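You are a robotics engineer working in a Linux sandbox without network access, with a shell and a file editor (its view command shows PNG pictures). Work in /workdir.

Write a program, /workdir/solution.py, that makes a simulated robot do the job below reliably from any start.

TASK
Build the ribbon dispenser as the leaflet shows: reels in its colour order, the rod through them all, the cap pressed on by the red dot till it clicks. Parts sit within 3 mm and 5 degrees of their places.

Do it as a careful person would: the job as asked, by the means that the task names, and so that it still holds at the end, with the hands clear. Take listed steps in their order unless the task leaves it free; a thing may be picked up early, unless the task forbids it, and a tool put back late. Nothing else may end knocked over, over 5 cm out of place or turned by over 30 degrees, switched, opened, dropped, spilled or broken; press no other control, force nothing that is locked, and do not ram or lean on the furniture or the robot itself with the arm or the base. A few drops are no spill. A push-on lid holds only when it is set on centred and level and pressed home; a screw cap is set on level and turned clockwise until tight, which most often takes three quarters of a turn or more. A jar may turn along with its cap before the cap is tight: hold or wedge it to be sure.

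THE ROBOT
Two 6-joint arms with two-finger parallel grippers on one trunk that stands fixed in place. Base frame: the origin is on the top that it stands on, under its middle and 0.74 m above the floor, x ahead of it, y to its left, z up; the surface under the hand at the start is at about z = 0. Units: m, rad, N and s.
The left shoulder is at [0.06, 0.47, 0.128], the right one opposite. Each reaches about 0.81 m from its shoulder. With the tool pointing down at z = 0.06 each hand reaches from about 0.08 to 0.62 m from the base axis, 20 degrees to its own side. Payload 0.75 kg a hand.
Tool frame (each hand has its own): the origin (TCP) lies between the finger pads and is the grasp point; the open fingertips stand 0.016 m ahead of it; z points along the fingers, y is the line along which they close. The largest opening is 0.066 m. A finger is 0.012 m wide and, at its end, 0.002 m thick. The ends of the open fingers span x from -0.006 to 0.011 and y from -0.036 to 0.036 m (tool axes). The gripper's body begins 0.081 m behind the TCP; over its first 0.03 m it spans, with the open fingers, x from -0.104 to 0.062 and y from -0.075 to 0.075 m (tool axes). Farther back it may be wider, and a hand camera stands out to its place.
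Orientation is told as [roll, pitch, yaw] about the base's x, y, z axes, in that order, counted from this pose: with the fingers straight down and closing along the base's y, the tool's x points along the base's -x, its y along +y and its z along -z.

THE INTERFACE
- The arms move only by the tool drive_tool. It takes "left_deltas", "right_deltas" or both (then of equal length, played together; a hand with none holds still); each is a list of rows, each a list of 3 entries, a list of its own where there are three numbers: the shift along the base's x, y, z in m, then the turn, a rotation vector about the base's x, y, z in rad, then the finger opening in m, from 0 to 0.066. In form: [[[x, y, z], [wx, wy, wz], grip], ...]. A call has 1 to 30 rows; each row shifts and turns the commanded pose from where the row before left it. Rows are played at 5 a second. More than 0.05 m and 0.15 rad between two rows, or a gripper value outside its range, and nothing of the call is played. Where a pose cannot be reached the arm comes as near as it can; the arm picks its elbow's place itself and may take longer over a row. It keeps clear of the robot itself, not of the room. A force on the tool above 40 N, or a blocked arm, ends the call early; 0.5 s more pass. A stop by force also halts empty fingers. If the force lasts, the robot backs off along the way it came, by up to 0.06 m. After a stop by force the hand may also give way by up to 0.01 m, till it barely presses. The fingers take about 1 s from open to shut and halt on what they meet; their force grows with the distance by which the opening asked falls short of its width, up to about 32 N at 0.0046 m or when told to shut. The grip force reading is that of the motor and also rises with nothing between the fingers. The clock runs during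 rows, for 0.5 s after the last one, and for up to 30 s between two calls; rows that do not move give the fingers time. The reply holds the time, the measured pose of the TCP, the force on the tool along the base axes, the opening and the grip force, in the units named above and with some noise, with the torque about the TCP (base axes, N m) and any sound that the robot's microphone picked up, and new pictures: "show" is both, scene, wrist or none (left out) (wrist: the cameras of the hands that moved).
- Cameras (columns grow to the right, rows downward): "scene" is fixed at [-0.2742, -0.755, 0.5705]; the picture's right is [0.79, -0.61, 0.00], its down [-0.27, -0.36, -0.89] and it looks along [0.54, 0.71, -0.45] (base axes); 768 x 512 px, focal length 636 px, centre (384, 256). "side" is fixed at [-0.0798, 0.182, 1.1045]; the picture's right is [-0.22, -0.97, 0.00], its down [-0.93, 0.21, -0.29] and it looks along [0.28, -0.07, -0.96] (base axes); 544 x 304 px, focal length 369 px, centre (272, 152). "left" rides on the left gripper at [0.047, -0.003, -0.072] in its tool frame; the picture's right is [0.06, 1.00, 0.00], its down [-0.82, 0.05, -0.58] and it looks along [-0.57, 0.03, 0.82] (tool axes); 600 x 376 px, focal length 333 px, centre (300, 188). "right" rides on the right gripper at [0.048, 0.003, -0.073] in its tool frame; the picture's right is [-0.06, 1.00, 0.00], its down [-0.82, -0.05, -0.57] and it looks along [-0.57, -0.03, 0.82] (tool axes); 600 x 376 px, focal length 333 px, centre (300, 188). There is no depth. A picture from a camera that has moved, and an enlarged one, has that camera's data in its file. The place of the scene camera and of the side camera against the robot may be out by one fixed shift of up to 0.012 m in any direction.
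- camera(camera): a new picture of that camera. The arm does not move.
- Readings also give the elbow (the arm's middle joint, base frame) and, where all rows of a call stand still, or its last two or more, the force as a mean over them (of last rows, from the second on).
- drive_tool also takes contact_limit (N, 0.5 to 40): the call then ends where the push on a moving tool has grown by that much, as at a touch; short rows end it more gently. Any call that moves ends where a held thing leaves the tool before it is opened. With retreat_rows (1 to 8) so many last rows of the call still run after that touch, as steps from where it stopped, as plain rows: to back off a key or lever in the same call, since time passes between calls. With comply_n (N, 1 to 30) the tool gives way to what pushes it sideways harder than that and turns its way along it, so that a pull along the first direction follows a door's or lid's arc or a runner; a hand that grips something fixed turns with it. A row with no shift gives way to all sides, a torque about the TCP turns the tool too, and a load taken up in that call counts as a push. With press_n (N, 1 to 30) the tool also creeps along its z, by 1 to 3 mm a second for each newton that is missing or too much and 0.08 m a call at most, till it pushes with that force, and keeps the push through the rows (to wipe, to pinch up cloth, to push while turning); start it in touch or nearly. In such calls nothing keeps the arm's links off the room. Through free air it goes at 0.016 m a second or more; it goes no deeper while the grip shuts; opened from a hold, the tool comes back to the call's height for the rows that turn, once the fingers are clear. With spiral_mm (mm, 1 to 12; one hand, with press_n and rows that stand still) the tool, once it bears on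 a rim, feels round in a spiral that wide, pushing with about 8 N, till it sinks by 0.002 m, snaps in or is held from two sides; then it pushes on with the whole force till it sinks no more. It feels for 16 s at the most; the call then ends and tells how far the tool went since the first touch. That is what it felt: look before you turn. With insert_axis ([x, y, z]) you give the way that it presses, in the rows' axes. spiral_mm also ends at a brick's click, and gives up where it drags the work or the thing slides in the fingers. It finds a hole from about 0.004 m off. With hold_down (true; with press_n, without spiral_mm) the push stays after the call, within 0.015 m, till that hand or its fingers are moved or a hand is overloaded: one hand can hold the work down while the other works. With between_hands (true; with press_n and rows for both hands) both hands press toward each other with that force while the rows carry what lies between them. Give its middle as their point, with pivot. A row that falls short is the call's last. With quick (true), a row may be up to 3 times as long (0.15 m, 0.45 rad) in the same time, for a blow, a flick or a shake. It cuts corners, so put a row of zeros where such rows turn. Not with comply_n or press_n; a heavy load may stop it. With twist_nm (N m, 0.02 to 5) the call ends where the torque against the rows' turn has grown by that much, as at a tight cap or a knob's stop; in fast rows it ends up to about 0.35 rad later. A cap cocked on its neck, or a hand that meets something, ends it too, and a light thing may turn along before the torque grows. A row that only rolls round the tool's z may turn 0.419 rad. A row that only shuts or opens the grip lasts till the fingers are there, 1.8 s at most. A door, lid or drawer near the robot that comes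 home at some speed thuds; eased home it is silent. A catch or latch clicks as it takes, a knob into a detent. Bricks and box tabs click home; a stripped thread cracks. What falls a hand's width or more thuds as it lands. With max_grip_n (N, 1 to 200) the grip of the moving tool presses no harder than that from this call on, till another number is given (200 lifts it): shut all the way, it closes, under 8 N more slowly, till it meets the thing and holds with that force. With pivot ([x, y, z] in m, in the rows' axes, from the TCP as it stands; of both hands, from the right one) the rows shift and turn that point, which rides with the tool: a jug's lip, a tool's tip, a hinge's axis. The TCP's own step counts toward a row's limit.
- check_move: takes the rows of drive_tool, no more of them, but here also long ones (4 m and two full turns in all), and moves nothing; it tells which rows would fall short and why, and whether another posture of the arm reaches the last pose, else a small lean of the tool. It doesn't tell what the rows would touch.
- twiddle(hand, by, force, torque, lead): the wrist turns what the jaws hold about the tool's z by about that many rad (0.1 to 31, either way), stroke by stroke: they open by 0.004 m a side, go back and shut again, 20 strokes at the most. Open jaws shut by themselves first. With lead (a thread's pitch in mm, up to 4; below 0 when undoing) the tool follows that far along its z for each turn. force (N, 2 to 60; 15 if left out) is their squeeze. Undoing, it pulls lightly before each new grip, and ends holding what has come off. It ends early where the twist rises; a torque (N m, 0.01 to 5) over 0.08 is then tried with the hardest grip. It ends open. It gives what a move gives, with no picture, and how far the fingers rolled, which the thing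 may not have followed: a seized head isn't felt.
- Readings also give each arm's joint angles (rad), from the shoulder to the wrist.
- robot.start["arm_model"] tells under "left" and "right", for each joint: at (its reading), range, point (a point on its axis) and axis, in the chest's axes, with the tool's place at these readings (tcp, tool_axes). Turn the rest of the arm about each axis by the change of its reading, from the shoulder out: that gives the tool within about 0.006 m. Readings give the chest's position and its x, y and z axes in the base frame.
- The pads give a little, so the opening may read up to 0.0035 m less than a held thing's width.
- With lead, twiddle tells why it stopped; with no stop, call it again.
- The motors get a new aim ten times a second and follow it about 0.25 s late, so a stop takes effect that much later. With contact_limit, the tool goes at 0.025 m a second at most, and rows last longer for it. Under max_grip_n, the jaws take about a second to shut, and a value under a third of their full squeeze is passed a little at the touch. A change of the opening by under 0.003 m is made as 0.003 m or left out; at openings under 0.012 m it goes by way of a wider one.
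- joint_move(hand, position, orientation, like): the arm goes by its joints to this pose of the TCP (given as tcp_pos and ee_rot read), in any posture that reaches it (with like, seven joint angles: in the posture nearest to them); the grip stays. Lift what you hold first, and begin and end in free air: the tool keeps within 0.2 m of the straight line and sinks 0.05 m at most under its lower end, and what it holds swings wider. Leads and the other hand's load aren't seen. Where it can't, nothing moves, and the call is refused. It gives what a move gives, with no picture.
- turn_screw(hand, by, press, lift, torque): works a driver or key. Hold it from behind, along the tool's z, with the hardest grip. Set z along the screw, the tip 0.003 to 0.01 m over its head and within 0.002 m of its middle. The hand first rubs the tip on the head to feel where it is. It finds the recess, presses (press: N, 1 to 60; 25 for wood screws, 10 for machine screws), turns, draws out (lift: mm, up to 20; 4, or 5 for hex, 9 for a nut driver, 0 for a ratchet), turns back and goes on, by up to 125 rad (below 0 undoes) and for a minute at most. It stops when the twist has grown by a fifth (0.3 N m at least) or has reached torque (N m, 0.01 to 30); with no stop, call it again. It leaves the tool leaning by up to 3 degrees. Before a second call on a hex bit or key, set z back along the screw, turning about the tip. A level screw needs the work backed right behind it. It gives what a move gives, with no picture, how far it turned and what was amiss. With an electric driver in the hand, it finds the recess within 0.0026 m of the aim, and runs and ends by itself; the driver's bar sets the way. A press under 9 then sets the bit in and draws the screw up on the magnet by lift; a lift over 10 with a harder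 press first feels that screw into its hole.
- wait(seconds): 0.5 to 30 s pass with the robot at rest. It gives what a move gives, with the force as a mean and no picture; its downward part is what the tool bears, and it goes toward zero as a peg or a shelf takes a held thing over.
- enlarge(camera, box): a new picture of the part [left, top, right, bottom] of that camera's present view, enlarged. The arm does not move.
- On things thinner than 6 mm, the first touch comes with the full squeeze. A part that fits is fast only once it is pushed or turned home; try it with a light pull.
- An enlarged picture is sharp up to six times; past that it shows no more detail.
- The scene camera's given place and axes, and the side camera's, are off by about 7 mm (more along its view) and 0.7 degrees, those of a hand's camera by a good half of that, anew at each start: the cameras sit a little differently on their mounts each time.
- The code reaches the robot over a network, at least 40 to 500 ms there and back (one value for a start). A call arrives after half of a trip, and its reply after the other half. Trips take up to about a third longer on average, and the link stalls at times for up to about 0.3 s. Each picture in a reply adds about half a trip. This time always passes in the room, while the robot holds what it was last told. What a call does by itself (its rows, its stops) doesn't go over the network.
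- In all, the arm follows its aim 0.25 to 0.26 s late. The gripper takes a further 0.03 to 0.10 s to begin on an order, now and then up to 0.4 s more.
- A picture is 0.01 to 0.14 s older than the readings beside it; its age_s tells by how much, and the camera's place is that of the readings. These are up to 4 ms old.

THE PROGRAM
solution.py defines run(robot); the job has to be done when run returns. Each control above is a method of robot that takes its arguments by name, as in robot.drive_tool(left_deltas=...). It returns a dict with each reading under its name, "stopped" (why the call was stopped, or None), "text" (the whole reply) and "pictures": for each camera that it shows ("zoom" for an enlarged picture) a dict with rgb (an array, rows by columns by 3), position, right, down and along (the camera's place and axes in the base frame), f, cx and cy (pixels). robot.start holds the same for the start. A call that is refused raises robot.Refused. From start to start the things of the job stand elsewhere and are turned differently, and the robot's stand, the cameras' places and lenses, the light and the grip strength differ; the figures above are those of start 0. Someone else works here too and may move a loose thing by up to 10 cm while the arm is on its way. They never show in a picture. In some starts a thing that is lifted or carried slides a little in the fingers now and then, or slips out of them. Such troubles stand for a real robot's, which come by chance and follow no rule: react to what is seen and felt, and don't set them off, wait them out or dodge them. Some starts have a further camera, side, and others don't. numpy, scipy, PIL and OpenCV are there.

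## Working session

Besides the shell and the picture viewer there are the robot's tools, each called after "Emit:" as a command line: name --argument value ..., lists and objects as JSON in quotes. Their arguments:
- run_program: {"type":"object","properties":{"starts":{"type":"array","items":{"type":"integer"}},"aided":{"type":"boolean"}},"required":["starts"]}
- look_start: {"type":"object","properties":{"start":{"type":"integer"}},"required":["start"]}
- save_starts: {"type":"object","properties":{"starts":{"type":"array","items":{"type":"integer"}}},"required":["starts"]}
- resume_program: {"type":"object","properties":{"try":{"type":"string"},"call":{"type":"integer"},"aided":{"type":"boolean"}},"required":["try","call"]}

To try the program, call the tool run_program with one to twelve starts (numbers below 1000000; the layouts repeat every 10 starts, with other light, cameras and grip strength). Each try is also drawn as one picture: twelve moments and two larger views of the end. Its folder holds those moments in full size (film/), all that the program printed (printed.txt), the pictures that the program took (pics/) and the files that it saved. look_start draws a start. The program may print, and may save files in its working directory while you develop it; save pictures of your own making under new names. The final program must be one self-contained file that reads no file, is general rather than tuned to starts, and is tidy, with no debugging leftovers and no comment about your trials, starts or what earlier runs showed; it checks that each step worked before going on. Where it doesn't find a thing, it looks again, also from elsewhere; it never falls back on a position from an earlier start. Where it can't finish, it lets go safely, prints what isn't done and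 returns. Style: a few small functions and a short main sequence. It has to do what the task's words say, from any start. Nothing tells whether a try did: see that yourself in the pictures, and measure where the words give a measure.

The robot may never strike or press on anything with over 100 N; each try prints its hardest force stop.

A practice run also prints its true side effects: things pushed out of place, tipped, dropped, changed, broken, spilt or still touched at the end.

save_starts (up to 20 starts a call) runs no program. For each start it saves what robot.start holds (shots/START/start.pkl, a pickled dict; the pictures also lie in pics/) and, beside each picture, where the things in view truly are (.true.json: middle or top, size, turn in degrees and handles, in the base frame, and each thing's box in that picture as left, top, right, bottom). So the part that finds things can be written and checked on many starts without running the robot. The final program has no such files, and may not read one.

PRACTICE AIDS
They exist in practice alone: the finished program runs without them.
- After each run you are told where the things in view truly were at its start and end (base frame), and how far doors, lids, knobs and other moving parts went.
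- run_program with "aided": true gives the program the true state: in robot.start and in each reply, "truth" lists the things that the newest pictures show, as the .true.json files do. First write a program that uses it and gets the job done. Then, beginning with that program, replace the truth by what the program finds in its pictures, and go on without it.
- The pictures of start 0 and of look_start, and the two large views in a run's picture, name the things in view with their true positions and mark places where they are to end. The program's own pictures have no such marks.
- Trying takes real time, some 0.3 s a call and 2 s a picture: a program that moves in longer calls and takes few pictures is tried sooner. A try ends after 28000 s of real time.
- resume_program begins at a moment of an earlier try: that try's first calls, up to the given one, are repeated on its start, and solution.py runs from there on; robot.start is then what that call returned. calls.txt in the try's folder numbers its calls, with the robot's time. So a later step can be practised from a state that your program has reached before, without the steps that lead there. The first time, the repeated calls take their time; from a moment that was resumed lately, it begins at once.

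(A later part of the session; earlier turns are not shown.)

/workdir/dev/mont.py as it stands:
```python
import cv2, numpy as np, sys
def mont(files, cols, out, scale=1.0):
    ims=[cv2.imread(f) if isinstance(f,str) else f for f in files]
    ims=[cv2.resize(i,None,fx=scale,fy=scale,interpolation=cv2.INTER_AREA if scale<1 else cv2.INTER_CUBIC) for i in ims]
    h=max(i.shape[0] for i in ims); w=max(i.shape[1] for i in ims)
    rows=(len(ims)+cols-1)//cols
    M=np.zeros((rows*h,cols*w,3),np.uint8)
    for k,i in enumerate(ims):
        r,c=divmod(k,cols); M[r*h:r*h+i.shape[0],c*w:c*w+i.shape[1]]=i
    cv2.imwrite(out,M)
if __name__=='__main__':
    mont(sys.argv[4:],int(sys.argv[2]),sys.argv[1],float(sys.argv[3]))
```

View /workdir/dev/m1.png

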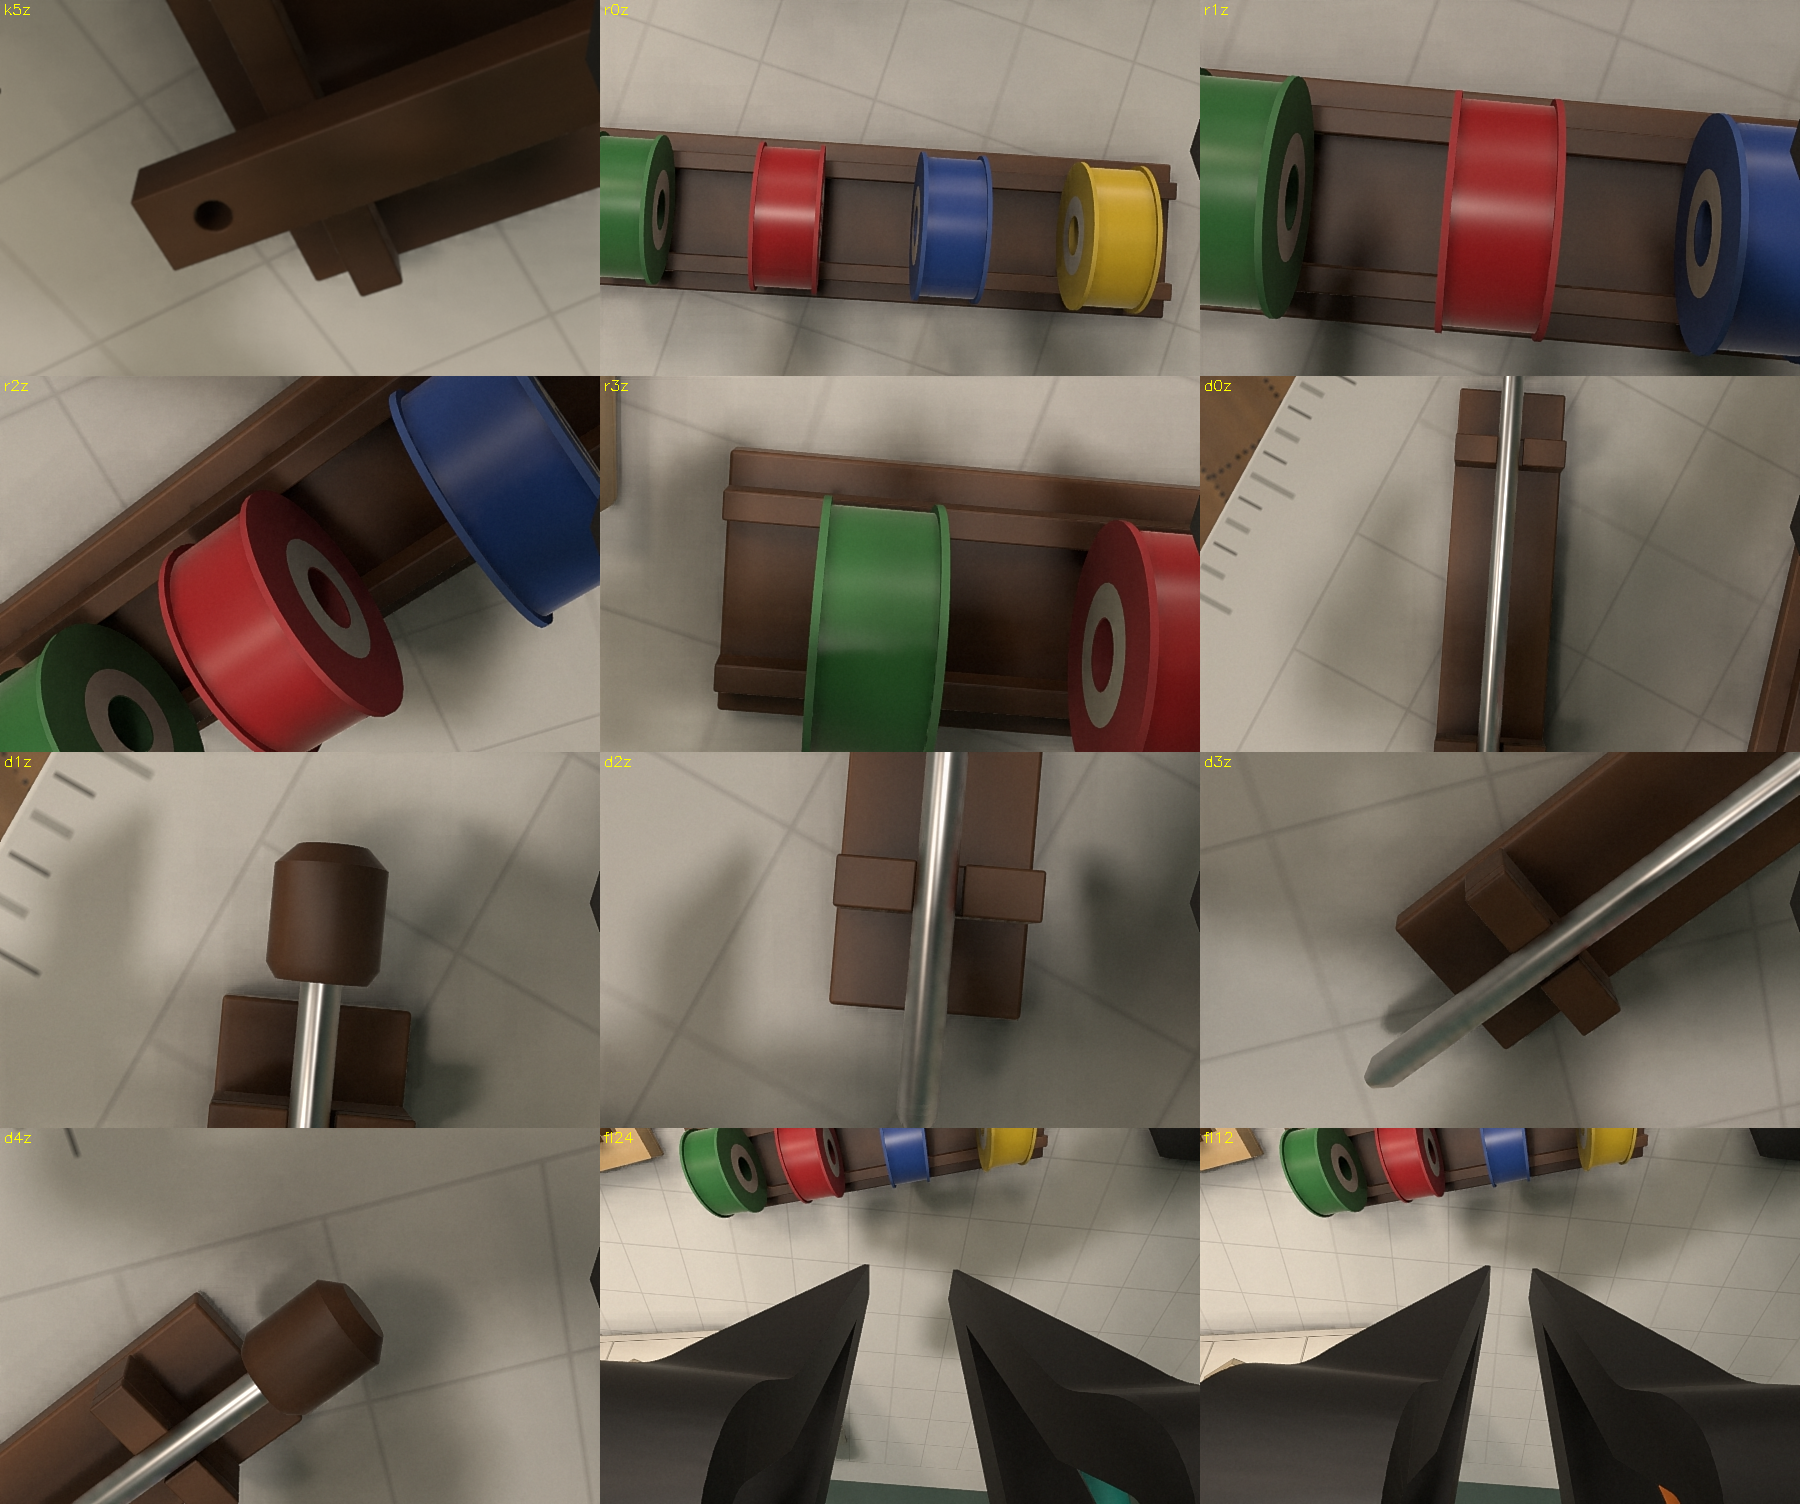

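```bash
mkdir -p /workdir/src; cd /workdir; cat > src/a_geom.py <<'E'
import itertools

import cv2
import numpy as np
from scipy.spatial import ConvexHull, cKDTree
from scipy.spatial.transform import Rotation

X, Y, Z = np.eye(3)


# ---------------------------------------------------------------- poses (4 x 4, millimetres)

def pose(place=(0, 0, 0), axes=np.eye(3)):
    matrix = np.eye(4)
    matrix[:3, :3], matrix[:3, 3] = axes, place
    return matrix


def shift(x=0.0, y=0.0, z=0.0):
    return pose((x, y, z))


def turn(axis, degrees):
    return pose(axes=Rotation.from_rotvec(np.radians(degrees) * np.asarray(axis, float)).as_matrix())


def inv(matrix):
    return np.linalg.inv(matrix)


def carry(matrix, points):
    return np.asarray(points, float) @ matrix[:3, :3].T + matrix[:3, 3]


def unit(vector):
    return vector / np.maximum(np.linalg.norm(vector, axis=-1, keepdims=True), 1e-12)


def twist(matrix):
    """A pose as a shift and a rotation vector."""
    return np.r_[matrix[:3, 3], Rotation.from_matrix(matrix[:3, :3]).as_rotvec()]


def untwist(step):
    return pose(step[:3], Rotation.from_rotvec(step[3:]).as_matrix())


def gap(a, b):
    """The distance and the angle in degrees between two poses."""
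    step = twist(inv(a) @ b)
    return np.linalg.norm(step[:3]), np.degrees(np.linalg.norm(step[3:]))


def heading(matrix):
    return np.degrees(np.arctan2(matrix[1, 0], matrix[0, 0]))


# ---------------------------------------------------------------- shapes

class Shape:
    """Convex solids, which hide what is behind them, and points along the edges that pictures show."""

    def __init__(self):
        self.solids, self.corners, self.dots = [], [], np.zeros((0, 14))

    def edge(self, a, b, face, other, smooth=False):
        count = max(1, round(np.linalg.norm(b - a) / 1.5))
        along = a + np.outer((np.arange(count) + 0.5) / count, b - a)
        rest = np.tile(np.r_[unit(b - a), face, other, smooth, np.linalg.norm(b - a) / count], (count, 1))
        self.dots = np.vstack([self.dots, np.hstack([along, rest])])

    def solid(self, points, edges=True, standing=False):
        hull = ConvexHull(points)
        self.solids.append(np.unique(hull.equations.round(6), axis=0))
        self.corners.append(hull.points[hull.vertices])
        for i, j in itertools.product(range(len(hull.simplices)), range(3)):
            face, other = hull.equations[[i, hull.neighbors[i, j]], :3]
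            on_ground = standing and min(face[2], other[2]) < -0.99
            if edges and i < hull.neighbors[i, j] and face @ other < 0.9999 and not on_ground:
                self.edge(*hull.points[np.delete(hull.simplices[i], j)], face, other, face @ other > 0.85)
        return self

    def box(self, xs, ys, zs, standing=True, edges=True):
        return self.solid(np.array(list(itertools.product(xs, ys, zs)), float), edges, standing)

    def lathe(self, centre, axis, profile, standing=False):
        return self.solid(np.vstack([ring(np.add(centre, at * axis), axis, r) for at, r in profile]), True, standing)

    def outline(self, points, face):
        points = np.asarray(points, float)
        for a, b in zip(points, np.roll(points, 1, axis=0)):
            self.edge(a, b, face, face)
        return self


def ring(centre, axis, radius, count=40):
    angles = np.arange(count) * 2 * np.pi / count
    return centre + radius * (np.outer(np.cos(angles), np.roll(axis, 1)) + np.outer(np.sin(angles), np.roll(axis, 2)))


def hidden(eye, points, bodies):
    """Which of the points lie in or behind one of the bodies, seen from the eye."""
    result = np.zeros(len(points), bool)
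    for body in bodies:
        back = inv(body.pose)
        start, ends = carry(back, eye), carry(back, points)
        for planes in body.shape.solids:
            a = planes[:, :3] @ start + planes[:, 3] + 0.05
            b = ends @ planes[:, :3].T + planes[:, 3] + 0.05
            cross = a / np.where(np.abs(a - b) < 1e-9, 1e-9, a - b)
            enter = np.where(a > b, cross, 0).max(axis=1)
            leave = np.where(a <= b, cross, 1).min(axis=1)
            result |= np.maximum(enter, 0) < np.minimum(leave, 1)
    return result
E
cat > src/c_fit.py <<'E'


# ---------------------------------------------------------------- fitting shapes to pictures

class Body:
    """A shape at a pose. With slack (mm and degrees along its own axes) a fit may move it by about that much."""

    def __init__(self, shape, at, slack=None):
        self.shape, self.pose, self.guess = shape, at.copy(), at.copy()
        self.slack = None if slack is None else np.r_[slack[:3], np.radians(slack[3:])]
        self.match, self.seen = 0.0, 0


class View(Body):
    """A picture and the pose of its camera (x to the right, y down, z ahead)."""

    def __init__(self, picture, at, slack=None):
        super().__init__(None, at, slack)
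        self.rgb = picture["rgb"]
        self.image = cv2.GaussianBlur(np.sqrt(self.rgb.astype(np.float32) + 4) * 16, (0, 0), 0.8)
        self.f, self.centre = picture["f"], np.array([picture["cx"], picture["cy"]]) - 0.5
        self.size = np.array(self.rgb.shape[1::-1])

    def project(self, points):
        local = carry(inv(self.pose), points)
        return self.f * local[..., :2] / np.maximum(local[..., 2:], 1e-3) + self.centre

    def rays(self, pixels):
        flat = (np.asarray(pixels, float) - self.centre) / self.f
        return np.concatenate([flat, np.ones_like(flat[..., :1])], axis=-1) @ self.pose[:3, :3].T

    def on_level(self, pixels, height):
        rays = self.rays(pixels)
        return self.pose[:3, 3] + rays * (height - self.pose[2, 3]) / np.minimum(rays[..., 2:], -1e-3)

    def inside(self, pixels, margin=0):
        return np.all((pixels >= margin) & (pixels <= self.size - 1 - margin), axis=-1)

    def sample(self, pixels, image=None):
        pixels = pixels.astype(np.float32)
        image = self.image if image is None else image
        return cv2.remap(image, pixels[..., 0], pixels[..., 1], cv2.INTER_LINEAR, borderMode=cv2.BORDER_REPLICATE)


def visible_edges(view, body, bodies):
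    """The body's edge points that the view shows: their own coordinates, pixel normals and pixel lengths."""
    dots = body.shape.dots
    to_eye = unit(carry(inv(body.pose), view.pose[:3, 3]) - dots[:, :3])
    front, other = (dots[:, 6:9] * to_eye).sum(1), (dots[:, 9:12] * to_eye).sum(1)
    dots = dots[np.where(dots[:, 12] > 0, front * other < 0, np.maximum(front, other) > 0.03)]
    dots = dots[view.inside(view.project(carry(body.pose, dots[:, :3])), 3)]
    dots = dots[~hidden(view.pose[:3, 3], carry(body.pose, dots[:, :3]), bodies)]
    pixels = view.project(carry(body.pose, dots[:, :3]))
    along = view.project(carry(body.pose, dots[:, :3] + dots[:, 3:6] * dots[:, 13:])) - pixels
    return dots[:, :3], unit(along[:, ::-1] * [1, -1]), np.linalg.norm(along, axis=1)


def edge_candidates(view, pixels, normals, reach):
    """The four strongest colour steps along each normal, as offsets in pixels and strengths."""
    steps = np.arange(-reach - 1, reach + 1.01, 0.5)
    line = pixels[:, None] + steps[None, :, None] * normals[:, None]
    side = normals[:, None, ::-1] * [1, -1]
    colours = sum(view.sample(line + k * side) for k in (-1.5, 0, 1.5)) / 3
    slope = np.linalg.norm(colours[:, 2:] - colours[:, :-2], axis=2)
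    before, here, after = slope[:, :-2], slope[:, 1:-1], slope[:, 2:]
    strength = np.where((here >= before) & (here > after), here, 0)
    offset = steps[2:-2] + 0.25 * (before - after) / np.minimum(before - 2 * here + after, -1e-6)
    best = np.argsort(-strength, axis=1)[:, :4]
    return np.take_along_axis(offset, best, 1), np.take_along_axis(strength, best, 1)


class Trace:
    """The edge points of one body in one view, with the places where the picture may show them."""

    def __init__(self, view, body, bodies, reach):
        self.view, self.body = view, body
        self.points, self.normals, length = visible_edges(view, body, bodies)
        self.share = np.minimum(length / 4, 1)
        if len(self.points):
            self.pixels = view.project(carry(body.pose, self.points))
            self.offsets, strength = edge_candidates(view, self.pixels, self.normals, reach)
            self.trust = np.clip(strength - 1.5, 0, None) ** 2 / (strength ** 2 + 25)

    def misses(self, spread):
        """How far the likeliest colour step lies from each edge point, and how much it counts."""
        moved = ((self.view.project(carry(self.body.pose, self.points)) - self.pixels) * self.normals).sum(1)
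        misses = self.offsets - moved[:, None]
        weights = self.trust * np.exp(-0.5 * (misses / spread) ** 2)
        rows, best = np.arange(len(misses)), weights.argmax(1)
        return misses[rows, best], weights[rows, best]

    def slopes(self, thing):
        """The pixels by which the edge points move along their normals as the body or the view moves."""
        world = carry(self.body.pose, self.points)
        local = carry(inv(self.view.pose), world)
        pull = np.c_[self.normals, -(self.normals * local[:, :2]).sum(1) / local[:, 2]] * self.view.f / local[:, 2:]
        pull = pull @ self.view.pose[:3, :3].T @ thing.pose[:3, :3]
        return np.c_[pull, np.cross(carry(inv(thing.pose), world), pull)] * (1 if thing is self.body else -1)


def fit(views, bodies, covers=(), reaches=(12, 6, 3)):
    """Move the bodies and views that have slack until the bodies' edges lie on those in the pictures."""
    free = [thing for thing in (*bodies, *views) if thing.slack is not None]
    stiffness = np.concatenate([thing.slack for thing in free]) ** -2.0
    for reach in reaches:
        traces = [Trace(view, body, [*bodies, *covers], reach) for view in views for body in bodies]
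        traces = [trace for trace in traces if len(trace.points)]
        for spread in reach * np.array([0.6, 0.5, 0.4, 0.3, 0.25, 0.25]):
            normal = np.diag(stiffness)
            right = -stiffness * np.concatenate([twist(inv(thing.guess) @ thing.pose) for thing in free])
            for trace in traces:
                misses, weights = trace.misses(spread)
                slopes = np.hstack([trace.slopes(thing) if thing in (trace.body, trace.view)
                                    else np.zeros((len(misses), 6)) for thing in free])
                weighted = slopes.T * weights * trace.share / spread ** 2
                normal, right = normal + weighted @ slopes, right + weighted @ misses
            for thing, step in zip(free, np.linalg.solve(normal, right).reshape(-1, 6)):
                thing.pose = thing.pose @ untwist(step)
    for body in bodies:
        own = [(trace.share, trace.misses(1.0)[1]) for trace in traces if trace.body is body]
        body.seen = sum(share.sum() for share, _ in own)
        body.match = sum(share @ np.minimum(3 * weights, 1) for share, weights in own) / max(body.seen, 1)
    for thing, doubt in zip(free, np.sqrt(np.diag(np.linalg.inv(normal))).reshape(-1, 6)):
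        thing.doubt = np.r_[doubt[:3], np.degrees(doubt[3:])]
    return traces
E
cat > dev/common.py <<'E'
import sys,pickle,glob,os
sys.path.insert(0,'/workdir/dev')
from mont import mont
for _f in sorted(glob.glob('/workdir/src/[a-y]_*.py')): exec(compile(open(_f).read(),_f,'exec'),globals())
np.set_printoptions(precision=2,suppress=True,linewidth=170)
def load(f): return pickle.load(open(f,'rb'))
def campose(p):
    R=np.c_[p['right'],p['down'],p['along']]; u,_,v=np.linalg.svd(R); return pose(np.array(p['position'])*1e3,u@v)
def tw(T): t=twist(T); return np.r_[t[:3],np.degrees(t[3:])]
def overlay(view,bodies,covers=(),scale=1,label=''):
    im=cv2.resize(np.ascontiguousarray(view.rgb[...,::-1]),None,fx=scale,fy=scale,interpolation=cv2.INTER_CUBIC)
    for b in bodies:
        t=Trace(view,b,[*bodies,*covers],3)
        if not len(t.points): continue
        m,w=t.misses(1.0)
        for p,ww in zip(t.pixels,w):
            q=((p+0.5)*scale-0.5)*16
            cv2.circle(im,(int(q[0]),int(q[1])),12,(0,255,0) if ww>0.15 else (255,0,255),-1,cv2.LINE_AA,4)
    cv2.putText(im,label,(3,14),0,0.5,(0,255,255),1)
    return im
E
cat > dev/cal_base.py <<'E'
from common import *
from scipy.optimize import least_squares
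def base(P):
    s=Shape(); h=P['h']
    s.box((-100,100),(-50,50),(0,h))
    for k in(-1,1):
        s.box((-P['rx'],P['rx']),(P['yc']+k*P['ri'],P['yc']+k*P['ro']),(h,h+P['rh']))
        s.outline([(k*x,P['yc']+y,h) for x,y in[(P['si'],-P['sy']),(P['so'],-P['sy']),(P['so'],P['sy']),(P['si'],P['sy'])]],Z)
        s.lathe((k*P['px'],P['py'],h),Z,[(0,P['cr']),(P['ch'],P['cr'])],True)
        s.lathe((k*P['px'],P['py'],h),Z,[(P['ch'],P['pr']),(P['ph']-P['pc'],P['pr']),(P['ph'],P['pt'])],True)
    for k in(-1,0,1): s.box((k*P['dp']-P['dw'],k*P['dp']+P['dw']),(P['yc']-P['dy'],P['yc']+P['dy']),(h,h+P['dh']))
    s.outline(ring(np.array([P['ox'],P['oy'],h]),Z,P['or']),Z)
    return s
P0=dict(h=16,rx=73.6,yc=10,ri=17.3,ro=23.7,rh=6,si=73.8,so=86.3,sy=20,px=65,py=-39,cr=7,ch=3,pr=3,ph=19,pc=2.5,pt=1.8,dp=40,dw=5.6,dy=17,dh=10,ox=89.2,oy=-35)
P0['or']=6.2
def calibrate(make,P,views,poses,rounds=4,fixed=(),covers=lambda v:()):
    P=dict(P); keys=[k for k in P if k not in fixed]
    for it in range(rounds):
        S=make(P); N=np.eye(len(keys))*0.3; r=np.zeros(len(keys)); dS=[]
        for k in keys:
            Q=dict(P); Q[k]+=0.01; dS.append(make(Q))
        for i,v in enumerate(views):
            b=Body(S,poses[i],[20,20,20,6,6,6]); t=fit([v],[b],covers(v),reaches=(8,4,3) if it==0 else (4,3))[0]; poses[i]=b.pose
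            m,w=t.misses(1.2 if it<2 else 0.8); w=w*t.share; J=t.slopes(b); K=[]
            tan=S.dots[cKDTree(S.dots[:,:3]).query(t.points)[1],3:6]
            for s2 in dS:
                d2=s2.dots[cKDTree(s2.dots[:,:3]).query(t.points)[1]]; e=d2[:,:3]-t.points; e-=d2[:,3:6]*(e*d2[:,3:6]).sum(1,keepdims=True)
                e[np.linalg.norm(e,axis=1)>0.03]=0
                K.append((J[:,:3]*e).sum(1)/0.01)
            K=np.array(K).T; A=(J.T*w)@J+np.eye(6)*1e-3; B=(J.T*w)@K
            N+=(K.T*w)@K-B.T@np.linalg.solve(A,B); r+=(K.T*w)@m-B.T@np.linalg.solve(A,(J.T*w)@m)
        d=np.linalg.solve(N,r)
        for k,x in zip(keys,d): P[k]+=x
    print({k:round(float(x),2) for k,x in P.items()}); print('sd',{k:round(float(x),2) for k,x in zip(keys,0.5*np.sqrt(np.diag(np.linalg.inv(N))))})
    return P
def coarse(v,S,T,slack=(20,20,20,6,6,6),span=30,step=15):
    best=None
    for dx in np.arange(-span,span+1,step):
        for dy in np.arange(-span,span+1,step):
            d=np.linalg.norm(T[:3,3]-v.pose[:3,3])/v.f
            b=Body(S,pose(v.pose[:3,:3]@[dx*d,dy*d,0])@T,slack); fit([v],[b],reaches=(16,8,4))
            if best is None or b.match*b.seen**.3>best.match*best.seen**.3: best=b
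    return best
if __name__=='__main__':
    T=shift(173,-49,0)@turn(Z,-73); S=base(P0); views=[];poses=[];ims=[]
    for n in ['b0','b1','b2','b3','b4','b5','b6']:
        p=load(f'/workdir/runs/004_start4/{n}.pkl')['pic']; v=View(p,campose(p)); b=coarse(v,S,T,span=16,step=16)
        p=load(f'/workdir/runs/004_start4/{n}z.pkl')['pic']; v=View(p,campose(p)); b=coarse(v,S,b.pose,span=0)
        true_cam=T@inv(b.pose)@v.pose
        print(n,round(b.match,2),int(b.seen),'cam shift',true_cam[:3,3]-v.pose[:3,3],'rot',tw(true_cam@inv(v.pose))[3:],b.doubt)
        views.append(v);poses.append(b.pose)
    P=calibrate(base,P0,views,poses,6)
    mont([overlay(v,[Body(base(P),T)]) for v,T in zip(views,poses)][:6],3,'/workdir/dev/m1.png')
E
cd dev; time python3 cal_base.py
```

```text
b0 0.99 1252 cam shift [ 9.4  -6.9   1.04] rot [1.24 2.57 3.22] [0.02 0.04 0.08 0.13 0.07 0.02]
b1 0.9 460 cam shift [ 9.46 -2.74  0.62] rot [0.9  3.47 1.7 ] [0.05 0.07 0.23 0.2  0.16 0.03]
b2 0.93 483 cam shift [10.29 -8.85 -0.15] rot [1.96 3.4  2.55] [0.04 0.08 0.17 0.22 0.13 0.03]
b3 0.78 587 cam shift [4.98 0.05 0.59] rot [-0.97  1.8   1.82] [0.12 0.06 0.18 0.09 0.18 0.04]
b4 0.66 759 cam shift [ 2.71 -1.71 -2.16] rot [-1.89 -0.01  1.11] [0.09 0.15 0.14 0.07 0.06 0.04]
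b5 0.8 593 cam shift [-3.36  0.11 -2.23] rot [-0.13  3.42  1.75] [0.08 0.06 0.15 0.1  0.13 0.04]
b6 0.74 516 cam shift [-6.12 -4.83 -2.49] rot [0.91 2.63 2.44] [0.12 0.17 0.14 0.09 0.08 0.06]
{'h': 15.76, 'rx': 73.31, 'yc': 9.97, 'ri': 17.12, 'ro': 23.89, 'rh': 7.68, 'si': 73.63, 'so': 86.24, 'sy': 20.31, 'px': 65.01, 'py': -39.0, 'cr': 6.96, 'ch': 3.01, 'pr': 2.93, 'ph': 19.79, 'pc': 5.6, 'pt': 2.15, 'dp': 39.87, 'dw': 5.67, 'dy': 17.13, 'dh': 10.83, 'ox': 88.91, 'oy': -35.01, 'or': 6.35}
sd {'h': 0.9, 'rx': 0.02, 'yc': 0.01, 'ri': 0.01, 'ro': 0.01, 'rh': 0.02, 'si': 0.01, 'so': 0.01, 'sy': 0.01, 'px': 0.02, 'py': 0.01, 'cr': 0.01, 'ch': 0.03, 'pr': 0.02, 'ph': 0.08, 'pc': 0.29, 'pt': 0.05, 'dp': 0.02, 'dw': 0.01, 'dy': 0.01, 'dh': 0.03, 'ox': 0.02, 'oy': 0.02, 'or': 0.01}
real	0m11.418s
user	0m11.077s
sys	0m0.236s
```

View /workdir/dev/m1.png

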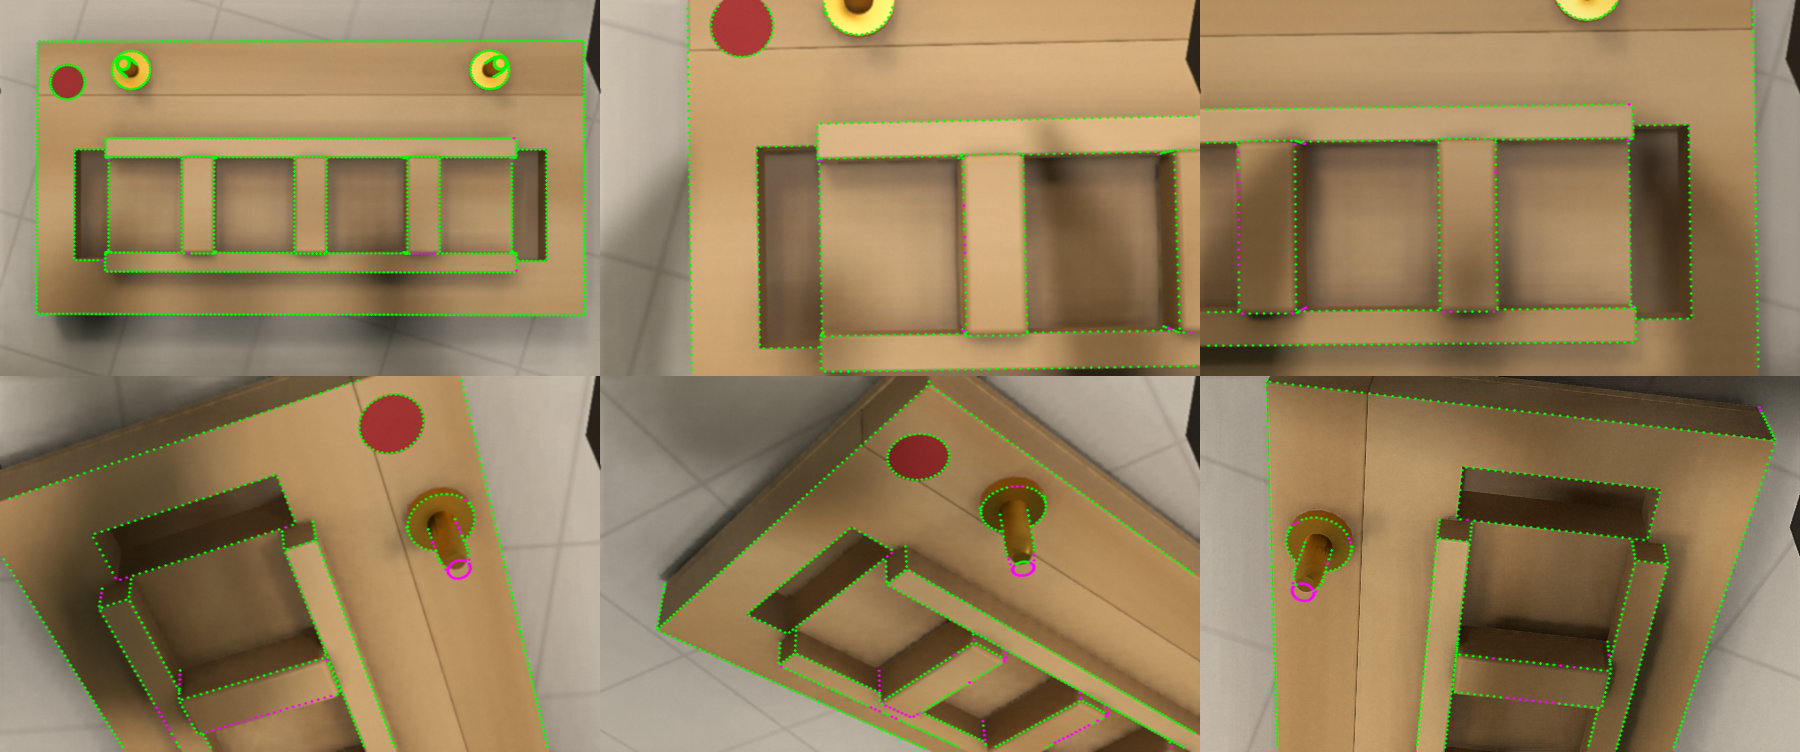

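```bash
cd /workdir/dev; cat > cal_parts.py <<'E'
from cal_base import *
D='/workdir/runs/004_start4/'
def views_of(names,S,T,span=30,zoom=True,d=D):
    views=[];poses=[]
    for n in names:
        p=load(d+n+'.pkl')['pic']; v=View(p,campose(p)); b=coarse(v,S,T,span=span,step=12,slack=(15,15,8,3,3,4))
        if zoom:
            p=load(d+n+'z.pkl')['pic']; v=View(p,campose(p)); b=coarse(v,S,b.pose,span=0,slack=(5,5,5,3,3,3))
        print(n,round(b.match,2),int(b.seen),tw(inv(T)@b.pose)); views.append(v);poses.append(b.pose)
    return views,poses
def cheek(s,P,x0=0,z0=0):
    a=np.linspace(0,np.pi,13); prof=[(P['cw']*np.cos(t),P['cz']+P['cw']*np.sin(t)) for t in a]+[(-P['cw'],0),(P['cw'],0)]
    s.solid(np.array([(x0+x,y,z0+z) for y,z in prof for x in(-P['ct'],P['ct'])]))
    for k in(-1,1): s.outline(ring(np.array([x0+k*P['ct'],0,z0+P['hz']]),X,P['hr']),k*X)
def board(P):
    s=Shape()
    s.box((-125,P['bx']),(-40,40),(0,18)); s.box((P['bx'],125),(-40,40),(0,P['bl']))
    for x in(P['s1'],P['s2']): s.box((x-P['sw'],x+P['sw']),(-40,40),(P['bl'],18))
    for x in(P['c1'],P['c2']): cheek(s,P,x,P['z0'])
    s.box((P['ax']-78,P['ax']+78),(-9,9),(18,30))
    for k in(-1,1): s.outline(ring(np.array([P['ax']+k*P['ah'],0,30]),Z,P['ar']),Z)
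    return s
def reel(s,P,x0,z0):
    c=np.array([x0,0,z0])
    s.lathe(c,X,[(-12+P['ft'],P['rr']),(12-P['ft'],P['rr'])])
    for k in(-1,1):
        s.lathe(c,X,[(k*12,28),(k*(12-P['ft']),28)])
        s.outline(ring(c+k*12*X,X,P['hr']),k*X); s.outline(ring(c+k*12*X,X,P['lr']),k*X)
def cradle(P):
    s=Shape(); s.box((-125,125),(-32,32),(0,P['h']))
    for k in(-1,1): s.box((-125,125),(k*P['ri'],k*P['ro']),(P['h'],P['rt']))
    for i in range(4): reel(s,P,P['x%d'%i],P['z'])
    return s
def rest(P):
    s=Shape(); s.box((-80,80),(-20,20),(0,P['h']))
    for k in(-1,1):
        s.box((k*P['px']-P['pw'],k*P['px']+P['pw']),(-20,20),(P['h'],P['ph']))
        for j in(-1,1): s.box((k*P['px']-P['pw'],k*P['px']+P['pw']),(j*P['g'],j*20),(P['ph'],24))
    c=np.array([0,P['y'],P['z']])
    s.lathe(c,X,[(P['k1'],P['r']),(P['t']-P['tc'],P['r']),(P['t'],P['tr'])])
    s.lathe(c,X,[(P['k0'],P['kr']),(P['k0']+P['kc'],11),(P['k1'],11)])
    return s
if __name__=='__main__':
  ims=[]
  if 'base' in sys.argv:
    P=dict(P0,h=18,ph=17,pc=2.5,pt=1.8,rh=7.7,dh=10,rx=73.4,ri=17.1,ro=23.9)
    V,Ts=views_of(['b0','b1','b2','b3','b4','b5','b6'],base(P),shift(173,-49,0)@turn(Z,-73),12); P=calibrate(base,P,V,Ts,5,fixed=['h'])
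    ims+=[overlay(v,[Body(base(P),T)]) for v,T in zip(V,Ts)][4:]
  if 'board' in sys.argv:
    P=dict(bx=-20,bl=8,s1=5,s2=108,sw=5,c1=-95,c2=-35,z0=19,cw=28,cz=30,ct=6,hz=30,hr=4.5,ax=65,ah=65,ar=3.4)
    P.update(bx=-22+23,s1=25,s2=112)
    V,Ts=views_of(['k0','k1','k2','k3','k4','k5'],board(P),shift(253,-312,0)@turn(Z,-98),24); P=calibrate(board,P,V,Ts,5)
    ims+=[overlay(v,[Body(board(P),T)]) for v,T in zip(V,Ts)]
  if 'cradle' in sys.argv:
    P=dict(h=8,ri=17,ro=24,rt=16,x0=-90,x1=-30,x2=30,x3=90,z=38,ft=2,rr=26,hr=6,lr=13)
    V,Ts=views_of(['r0','r1','r2','r3'],cradle(P),shift(170,212,0)@turn(Z,-75),24); P=calibrate(cradle,P,V,Ts,5)
    ims+=[overlay(v,[Body(cradle(P),T)]) for v,T in zip(V,Ts)][1:]
  if 'rest' in sys.argv:
    P=dict(h=8,px=55,pw=5,ph=20,g=5,y=0,z=24,k0=-111,k1=-85,kr=8,kc=3,r=4,t=102,tc=2,tr=2.5)
    V,Ts=views_of(['d0','d1','d2','d3','d4'],rest(P),shift(31,202,0)@turn(Z,-66),24); P=calibrate(rest,P,V,Ts,5)
    ims+=[overlay(v,[Body(rest(P),T)]) for v,T in zip(V,Ts)][1:]
  mont(ims,3,'/workdir/dev/m1.png')
E
time python3 cal_parts.py base board cradle
```

```text
b0 0.99 1254 [ 2.35  6.02 -3.38  2.11 -1.94 -3.21]
b1 0.97 454 [ 1.55  3.98 -6.39  2.49 -2.82 -1.82]
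b2 0.92 470 [-1.57  0.19 -1.47  1.89 -1.91 -2.43]
b3 0.87 582 [-1.29  6.84 -0.82  2.01 -0.13 -1.75]
b4 0.86 763 [-4.95  3.18  5.18  0.81  1.03 -1.06]
b5 0.9 597 [ 3.79  7.77  1.89  2.65  0.14 -2.05]
b6 0.88 524 [ 5.51  4.79  8.2   2.36 -0.61 -2.45]
{'h': 18.0, 'rx': 73.32, 'yc': 9.97, 'ri': 17.12, 'ro': 23.9, 'rh': 7.68, 'si': 73.63, 'so': 86.24, 'sy': 20.31, 'px': 65.02, 'py': -39.0, 'cr': 6.96, 'ch': 3.01, 'pr': 2.92, 'ph': 16.99, 'pc': 2.33, 'pt': 1.86, 'dp': 39.85, 'dw': 5.61, 'dy': 16.95, 'dh': 10.71, 'ox': 88.91, 'oy': -35.0, 'or': 6.35}
sd {'rx': 0.02, 'yc': 0.01, 'ri': 0.01, 'ro': 0.01, 'rh': 0.02, 'si': 0.01, 'so': 0.01, 'sy': 0.01, 'px': 0.02, 'py': 0.01, 'cr': 0.01, 'ch': 0.03, 'pr': 0.02, 'ph': 0.04, 'pc': 0.11, 'pt': 0.02, 'dp': 0.02, 'dw': 0.01, 'dy': 0.02, 'dh': 0.03, 'ox': 0.02, 'oy': 0.02, 'or': 0.01}
k0 0.9 416 [ 0.15  3.84 -1.01  1.54 -0.25 -1.42]
k1 0.77 640 [ 0.63  5.5  -0.09  1.71 -0.58 -1.63]
k2 0.85 699 [ 5.8   2.57 -1.82  1.91 -2.52 -1.55]
k3 0.66 764 [ 8.12  6.15 -7.59  1.52 -2.91 -1.55]
k4 0.54 460 [ 2.21  5.15 -2.04  1.63 -1.38 -1.37]
k5 0.72 294 [0.21 4.19 3.64 1.08 1.29 0.05]
{'bx': 0.05, 'bl': 7.75, 's1': 23.61, 's2': 111.79, 'sw': 5.28, 'c1': -95.05, 'c2': -35.26, 'z0': 18.61, 'cw': 27.88, 'cz': 30.99, 'ct': 5.92, 'hz': 31.14, 'hr': 4.92, 'ax': 65.12, 'ah': 65.26, 'ar': 3.49}
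sd {'bx': 0.05, 'bl': 0.06, 's1': 0.06, 's2': 0.06, 'sw': 0.02, 'c1': 0.03, 'c2': 0.03, 'z0': 0.06, 'cw': 0.01, 'cz': 0.06, 'ct': 0.01, 'hz': 0.06, 'hr': 0.03, 'ax': 0.03, 'ah': 0.02, 'ar': 0.01}
r0 0.91 1621 [-12.06  18.21  -3.67   1.98   1.4   -1.05]
r1 0.76 1158 [-10.54  13.42  -2.91   2.31   1.32  -2.16]
r2 0.71 1033 [ 1.7  14.65  5.07  1.99  0.45 -2.  ]
r3 0.7 771 [-5.99 15.45  1.33  1.76  0.87 -2.07]
{'h': 7.03, 'ri': 17.31, 'ro': 23.93, 'rt': 16.23, 'x0': -89.48, 'x1': -29.55, 'x2': 30.26, 'x3': 90.02, 'z': 38.93, 'ft': 1.56, 'rr': 26.24, 'hr': 7.58, 'lr': 14.99}
sd {'h': 0.53, 'ri': 0.01, 'ro': 0.01, 'rt': 0.53, 'x0': 0.04, 'x1': 0.03, 'x2': 0.03, 'x3': 0.03, 'z': 0.53, 'ft': 0.0, 'rr': 0.01, 'hr': 0.02, 'lr': 0.01}
real	0m32.615s
user	0m32.794s
sys	0m0.252s
```

View /workdir/dev/m1.png

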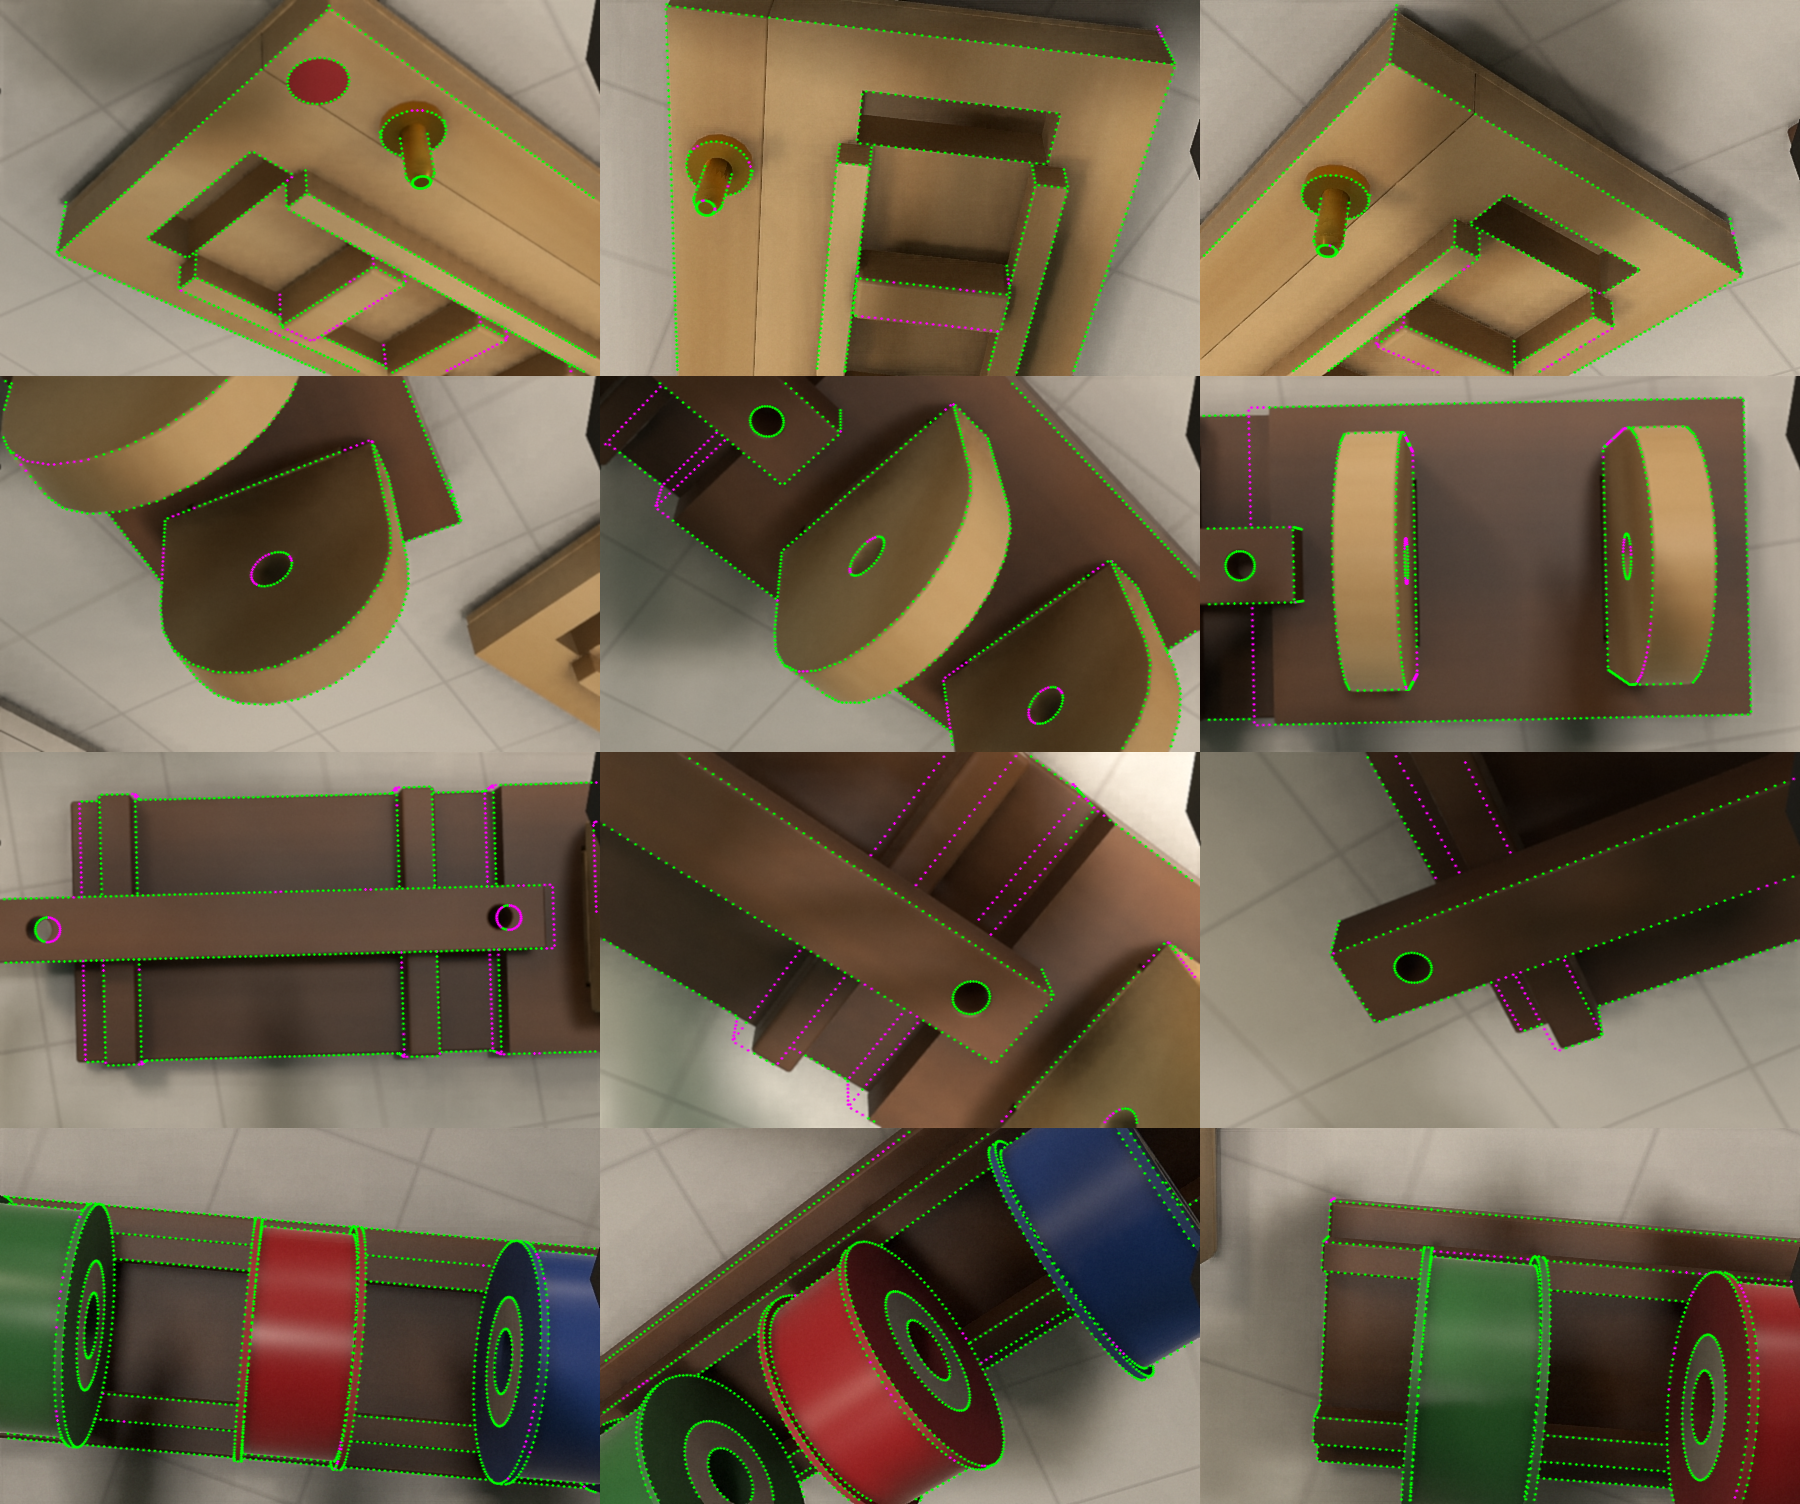

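```bash
cd /workdir/dev; sed -i 's/P.update(bx=-22+23,s1=25,s2=112)/P.update(bx=-4,s1=20,s2=110,z0=18.3,cz=31,hz=31,hr=4.9,ar=3.5)/; s/rh=7.7,dh=10,/rh=7.7,dh=9,dw=5.8,/' cal_parts.py; python3 cal_parts.py base board rest | grep -v '^sd\|^[bk][0-9]'; python3 - <<'E'
import cv2
im=cv2.imread('/workdir/dev/m1.png'); print(im.shape)
from mont import mont
t=lambda k: im[k//3*376:k//3*376+376,k%3*600:k%3*600+600]
mont([t(k) for k in (1,6,9,10,11,12)],3,'/workdir/dev/m1.png')
E
```

```text
{'h': 18.0, 'rx': 73.33, 'yc': 9.96, 'ri': 17.12, 'ro': 23.9, 'rh': 7.68, 'si': 73.64, 'so': 86.25, 'sy': 20.31, 'px': 65.03, 'py': -39.0, 'cr': 6.96, 'ch': 3.01, 'pr': 2.92, 'ph': 16.98, 'pc': 2.32, 'pt': 1.86, 'dp': 39.82, 'dw': 5.55, 'dy': 16.79, 'dh': 10.53, 'ox': 88.92, 'oy': -35.0, 'or': 6.35}
{'bx': -5.12, 'bl': 7.75, 's1': 19.73, 's2': 110.35, 'sw': 4.75, 'c1': -95.13, 'c2': -35.28, 'z0': 18.29, 'cw': 27.83, 'cz': 31.22, 'ct': 5.93, 'hz': 31.1, 'hr': 5.1, 'ax': 65.11, 'ah': 65.29, 'ar': 3.49}
d0 0.9 499 [ 9.63 18.63 -0.47  4.74 -1.29 -0.61]
d1 0.81 228 [ 7.98 11.19 -0.88  3.97 -0.87 -1.88]
d2 0.84 274 [ 6.64 15.01 -2.66  4.29 -0.72 -1.61]
d3 0.75 382 [ 2.57 11.77  8.63  1.97  0.92 -1.07]
d4 0.68 348 [10.39  6.65  5.79 -6.16 -3.06 -2.5 ]
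{'h': 7.18, 'px': 55.4, 'pw': 4.93, 'ph': 21.6, 'g': 4.78, 'y': -0.46, 'z': 24.86, 'k0': -111.4, 'k1': -85.7, 'kr': 6.95, 'kc': 3.27, 'r': 3.91, 't': 101.36, 'tc': 1.96, 'tr': 2.16}
(1880, 1800, 3)
```

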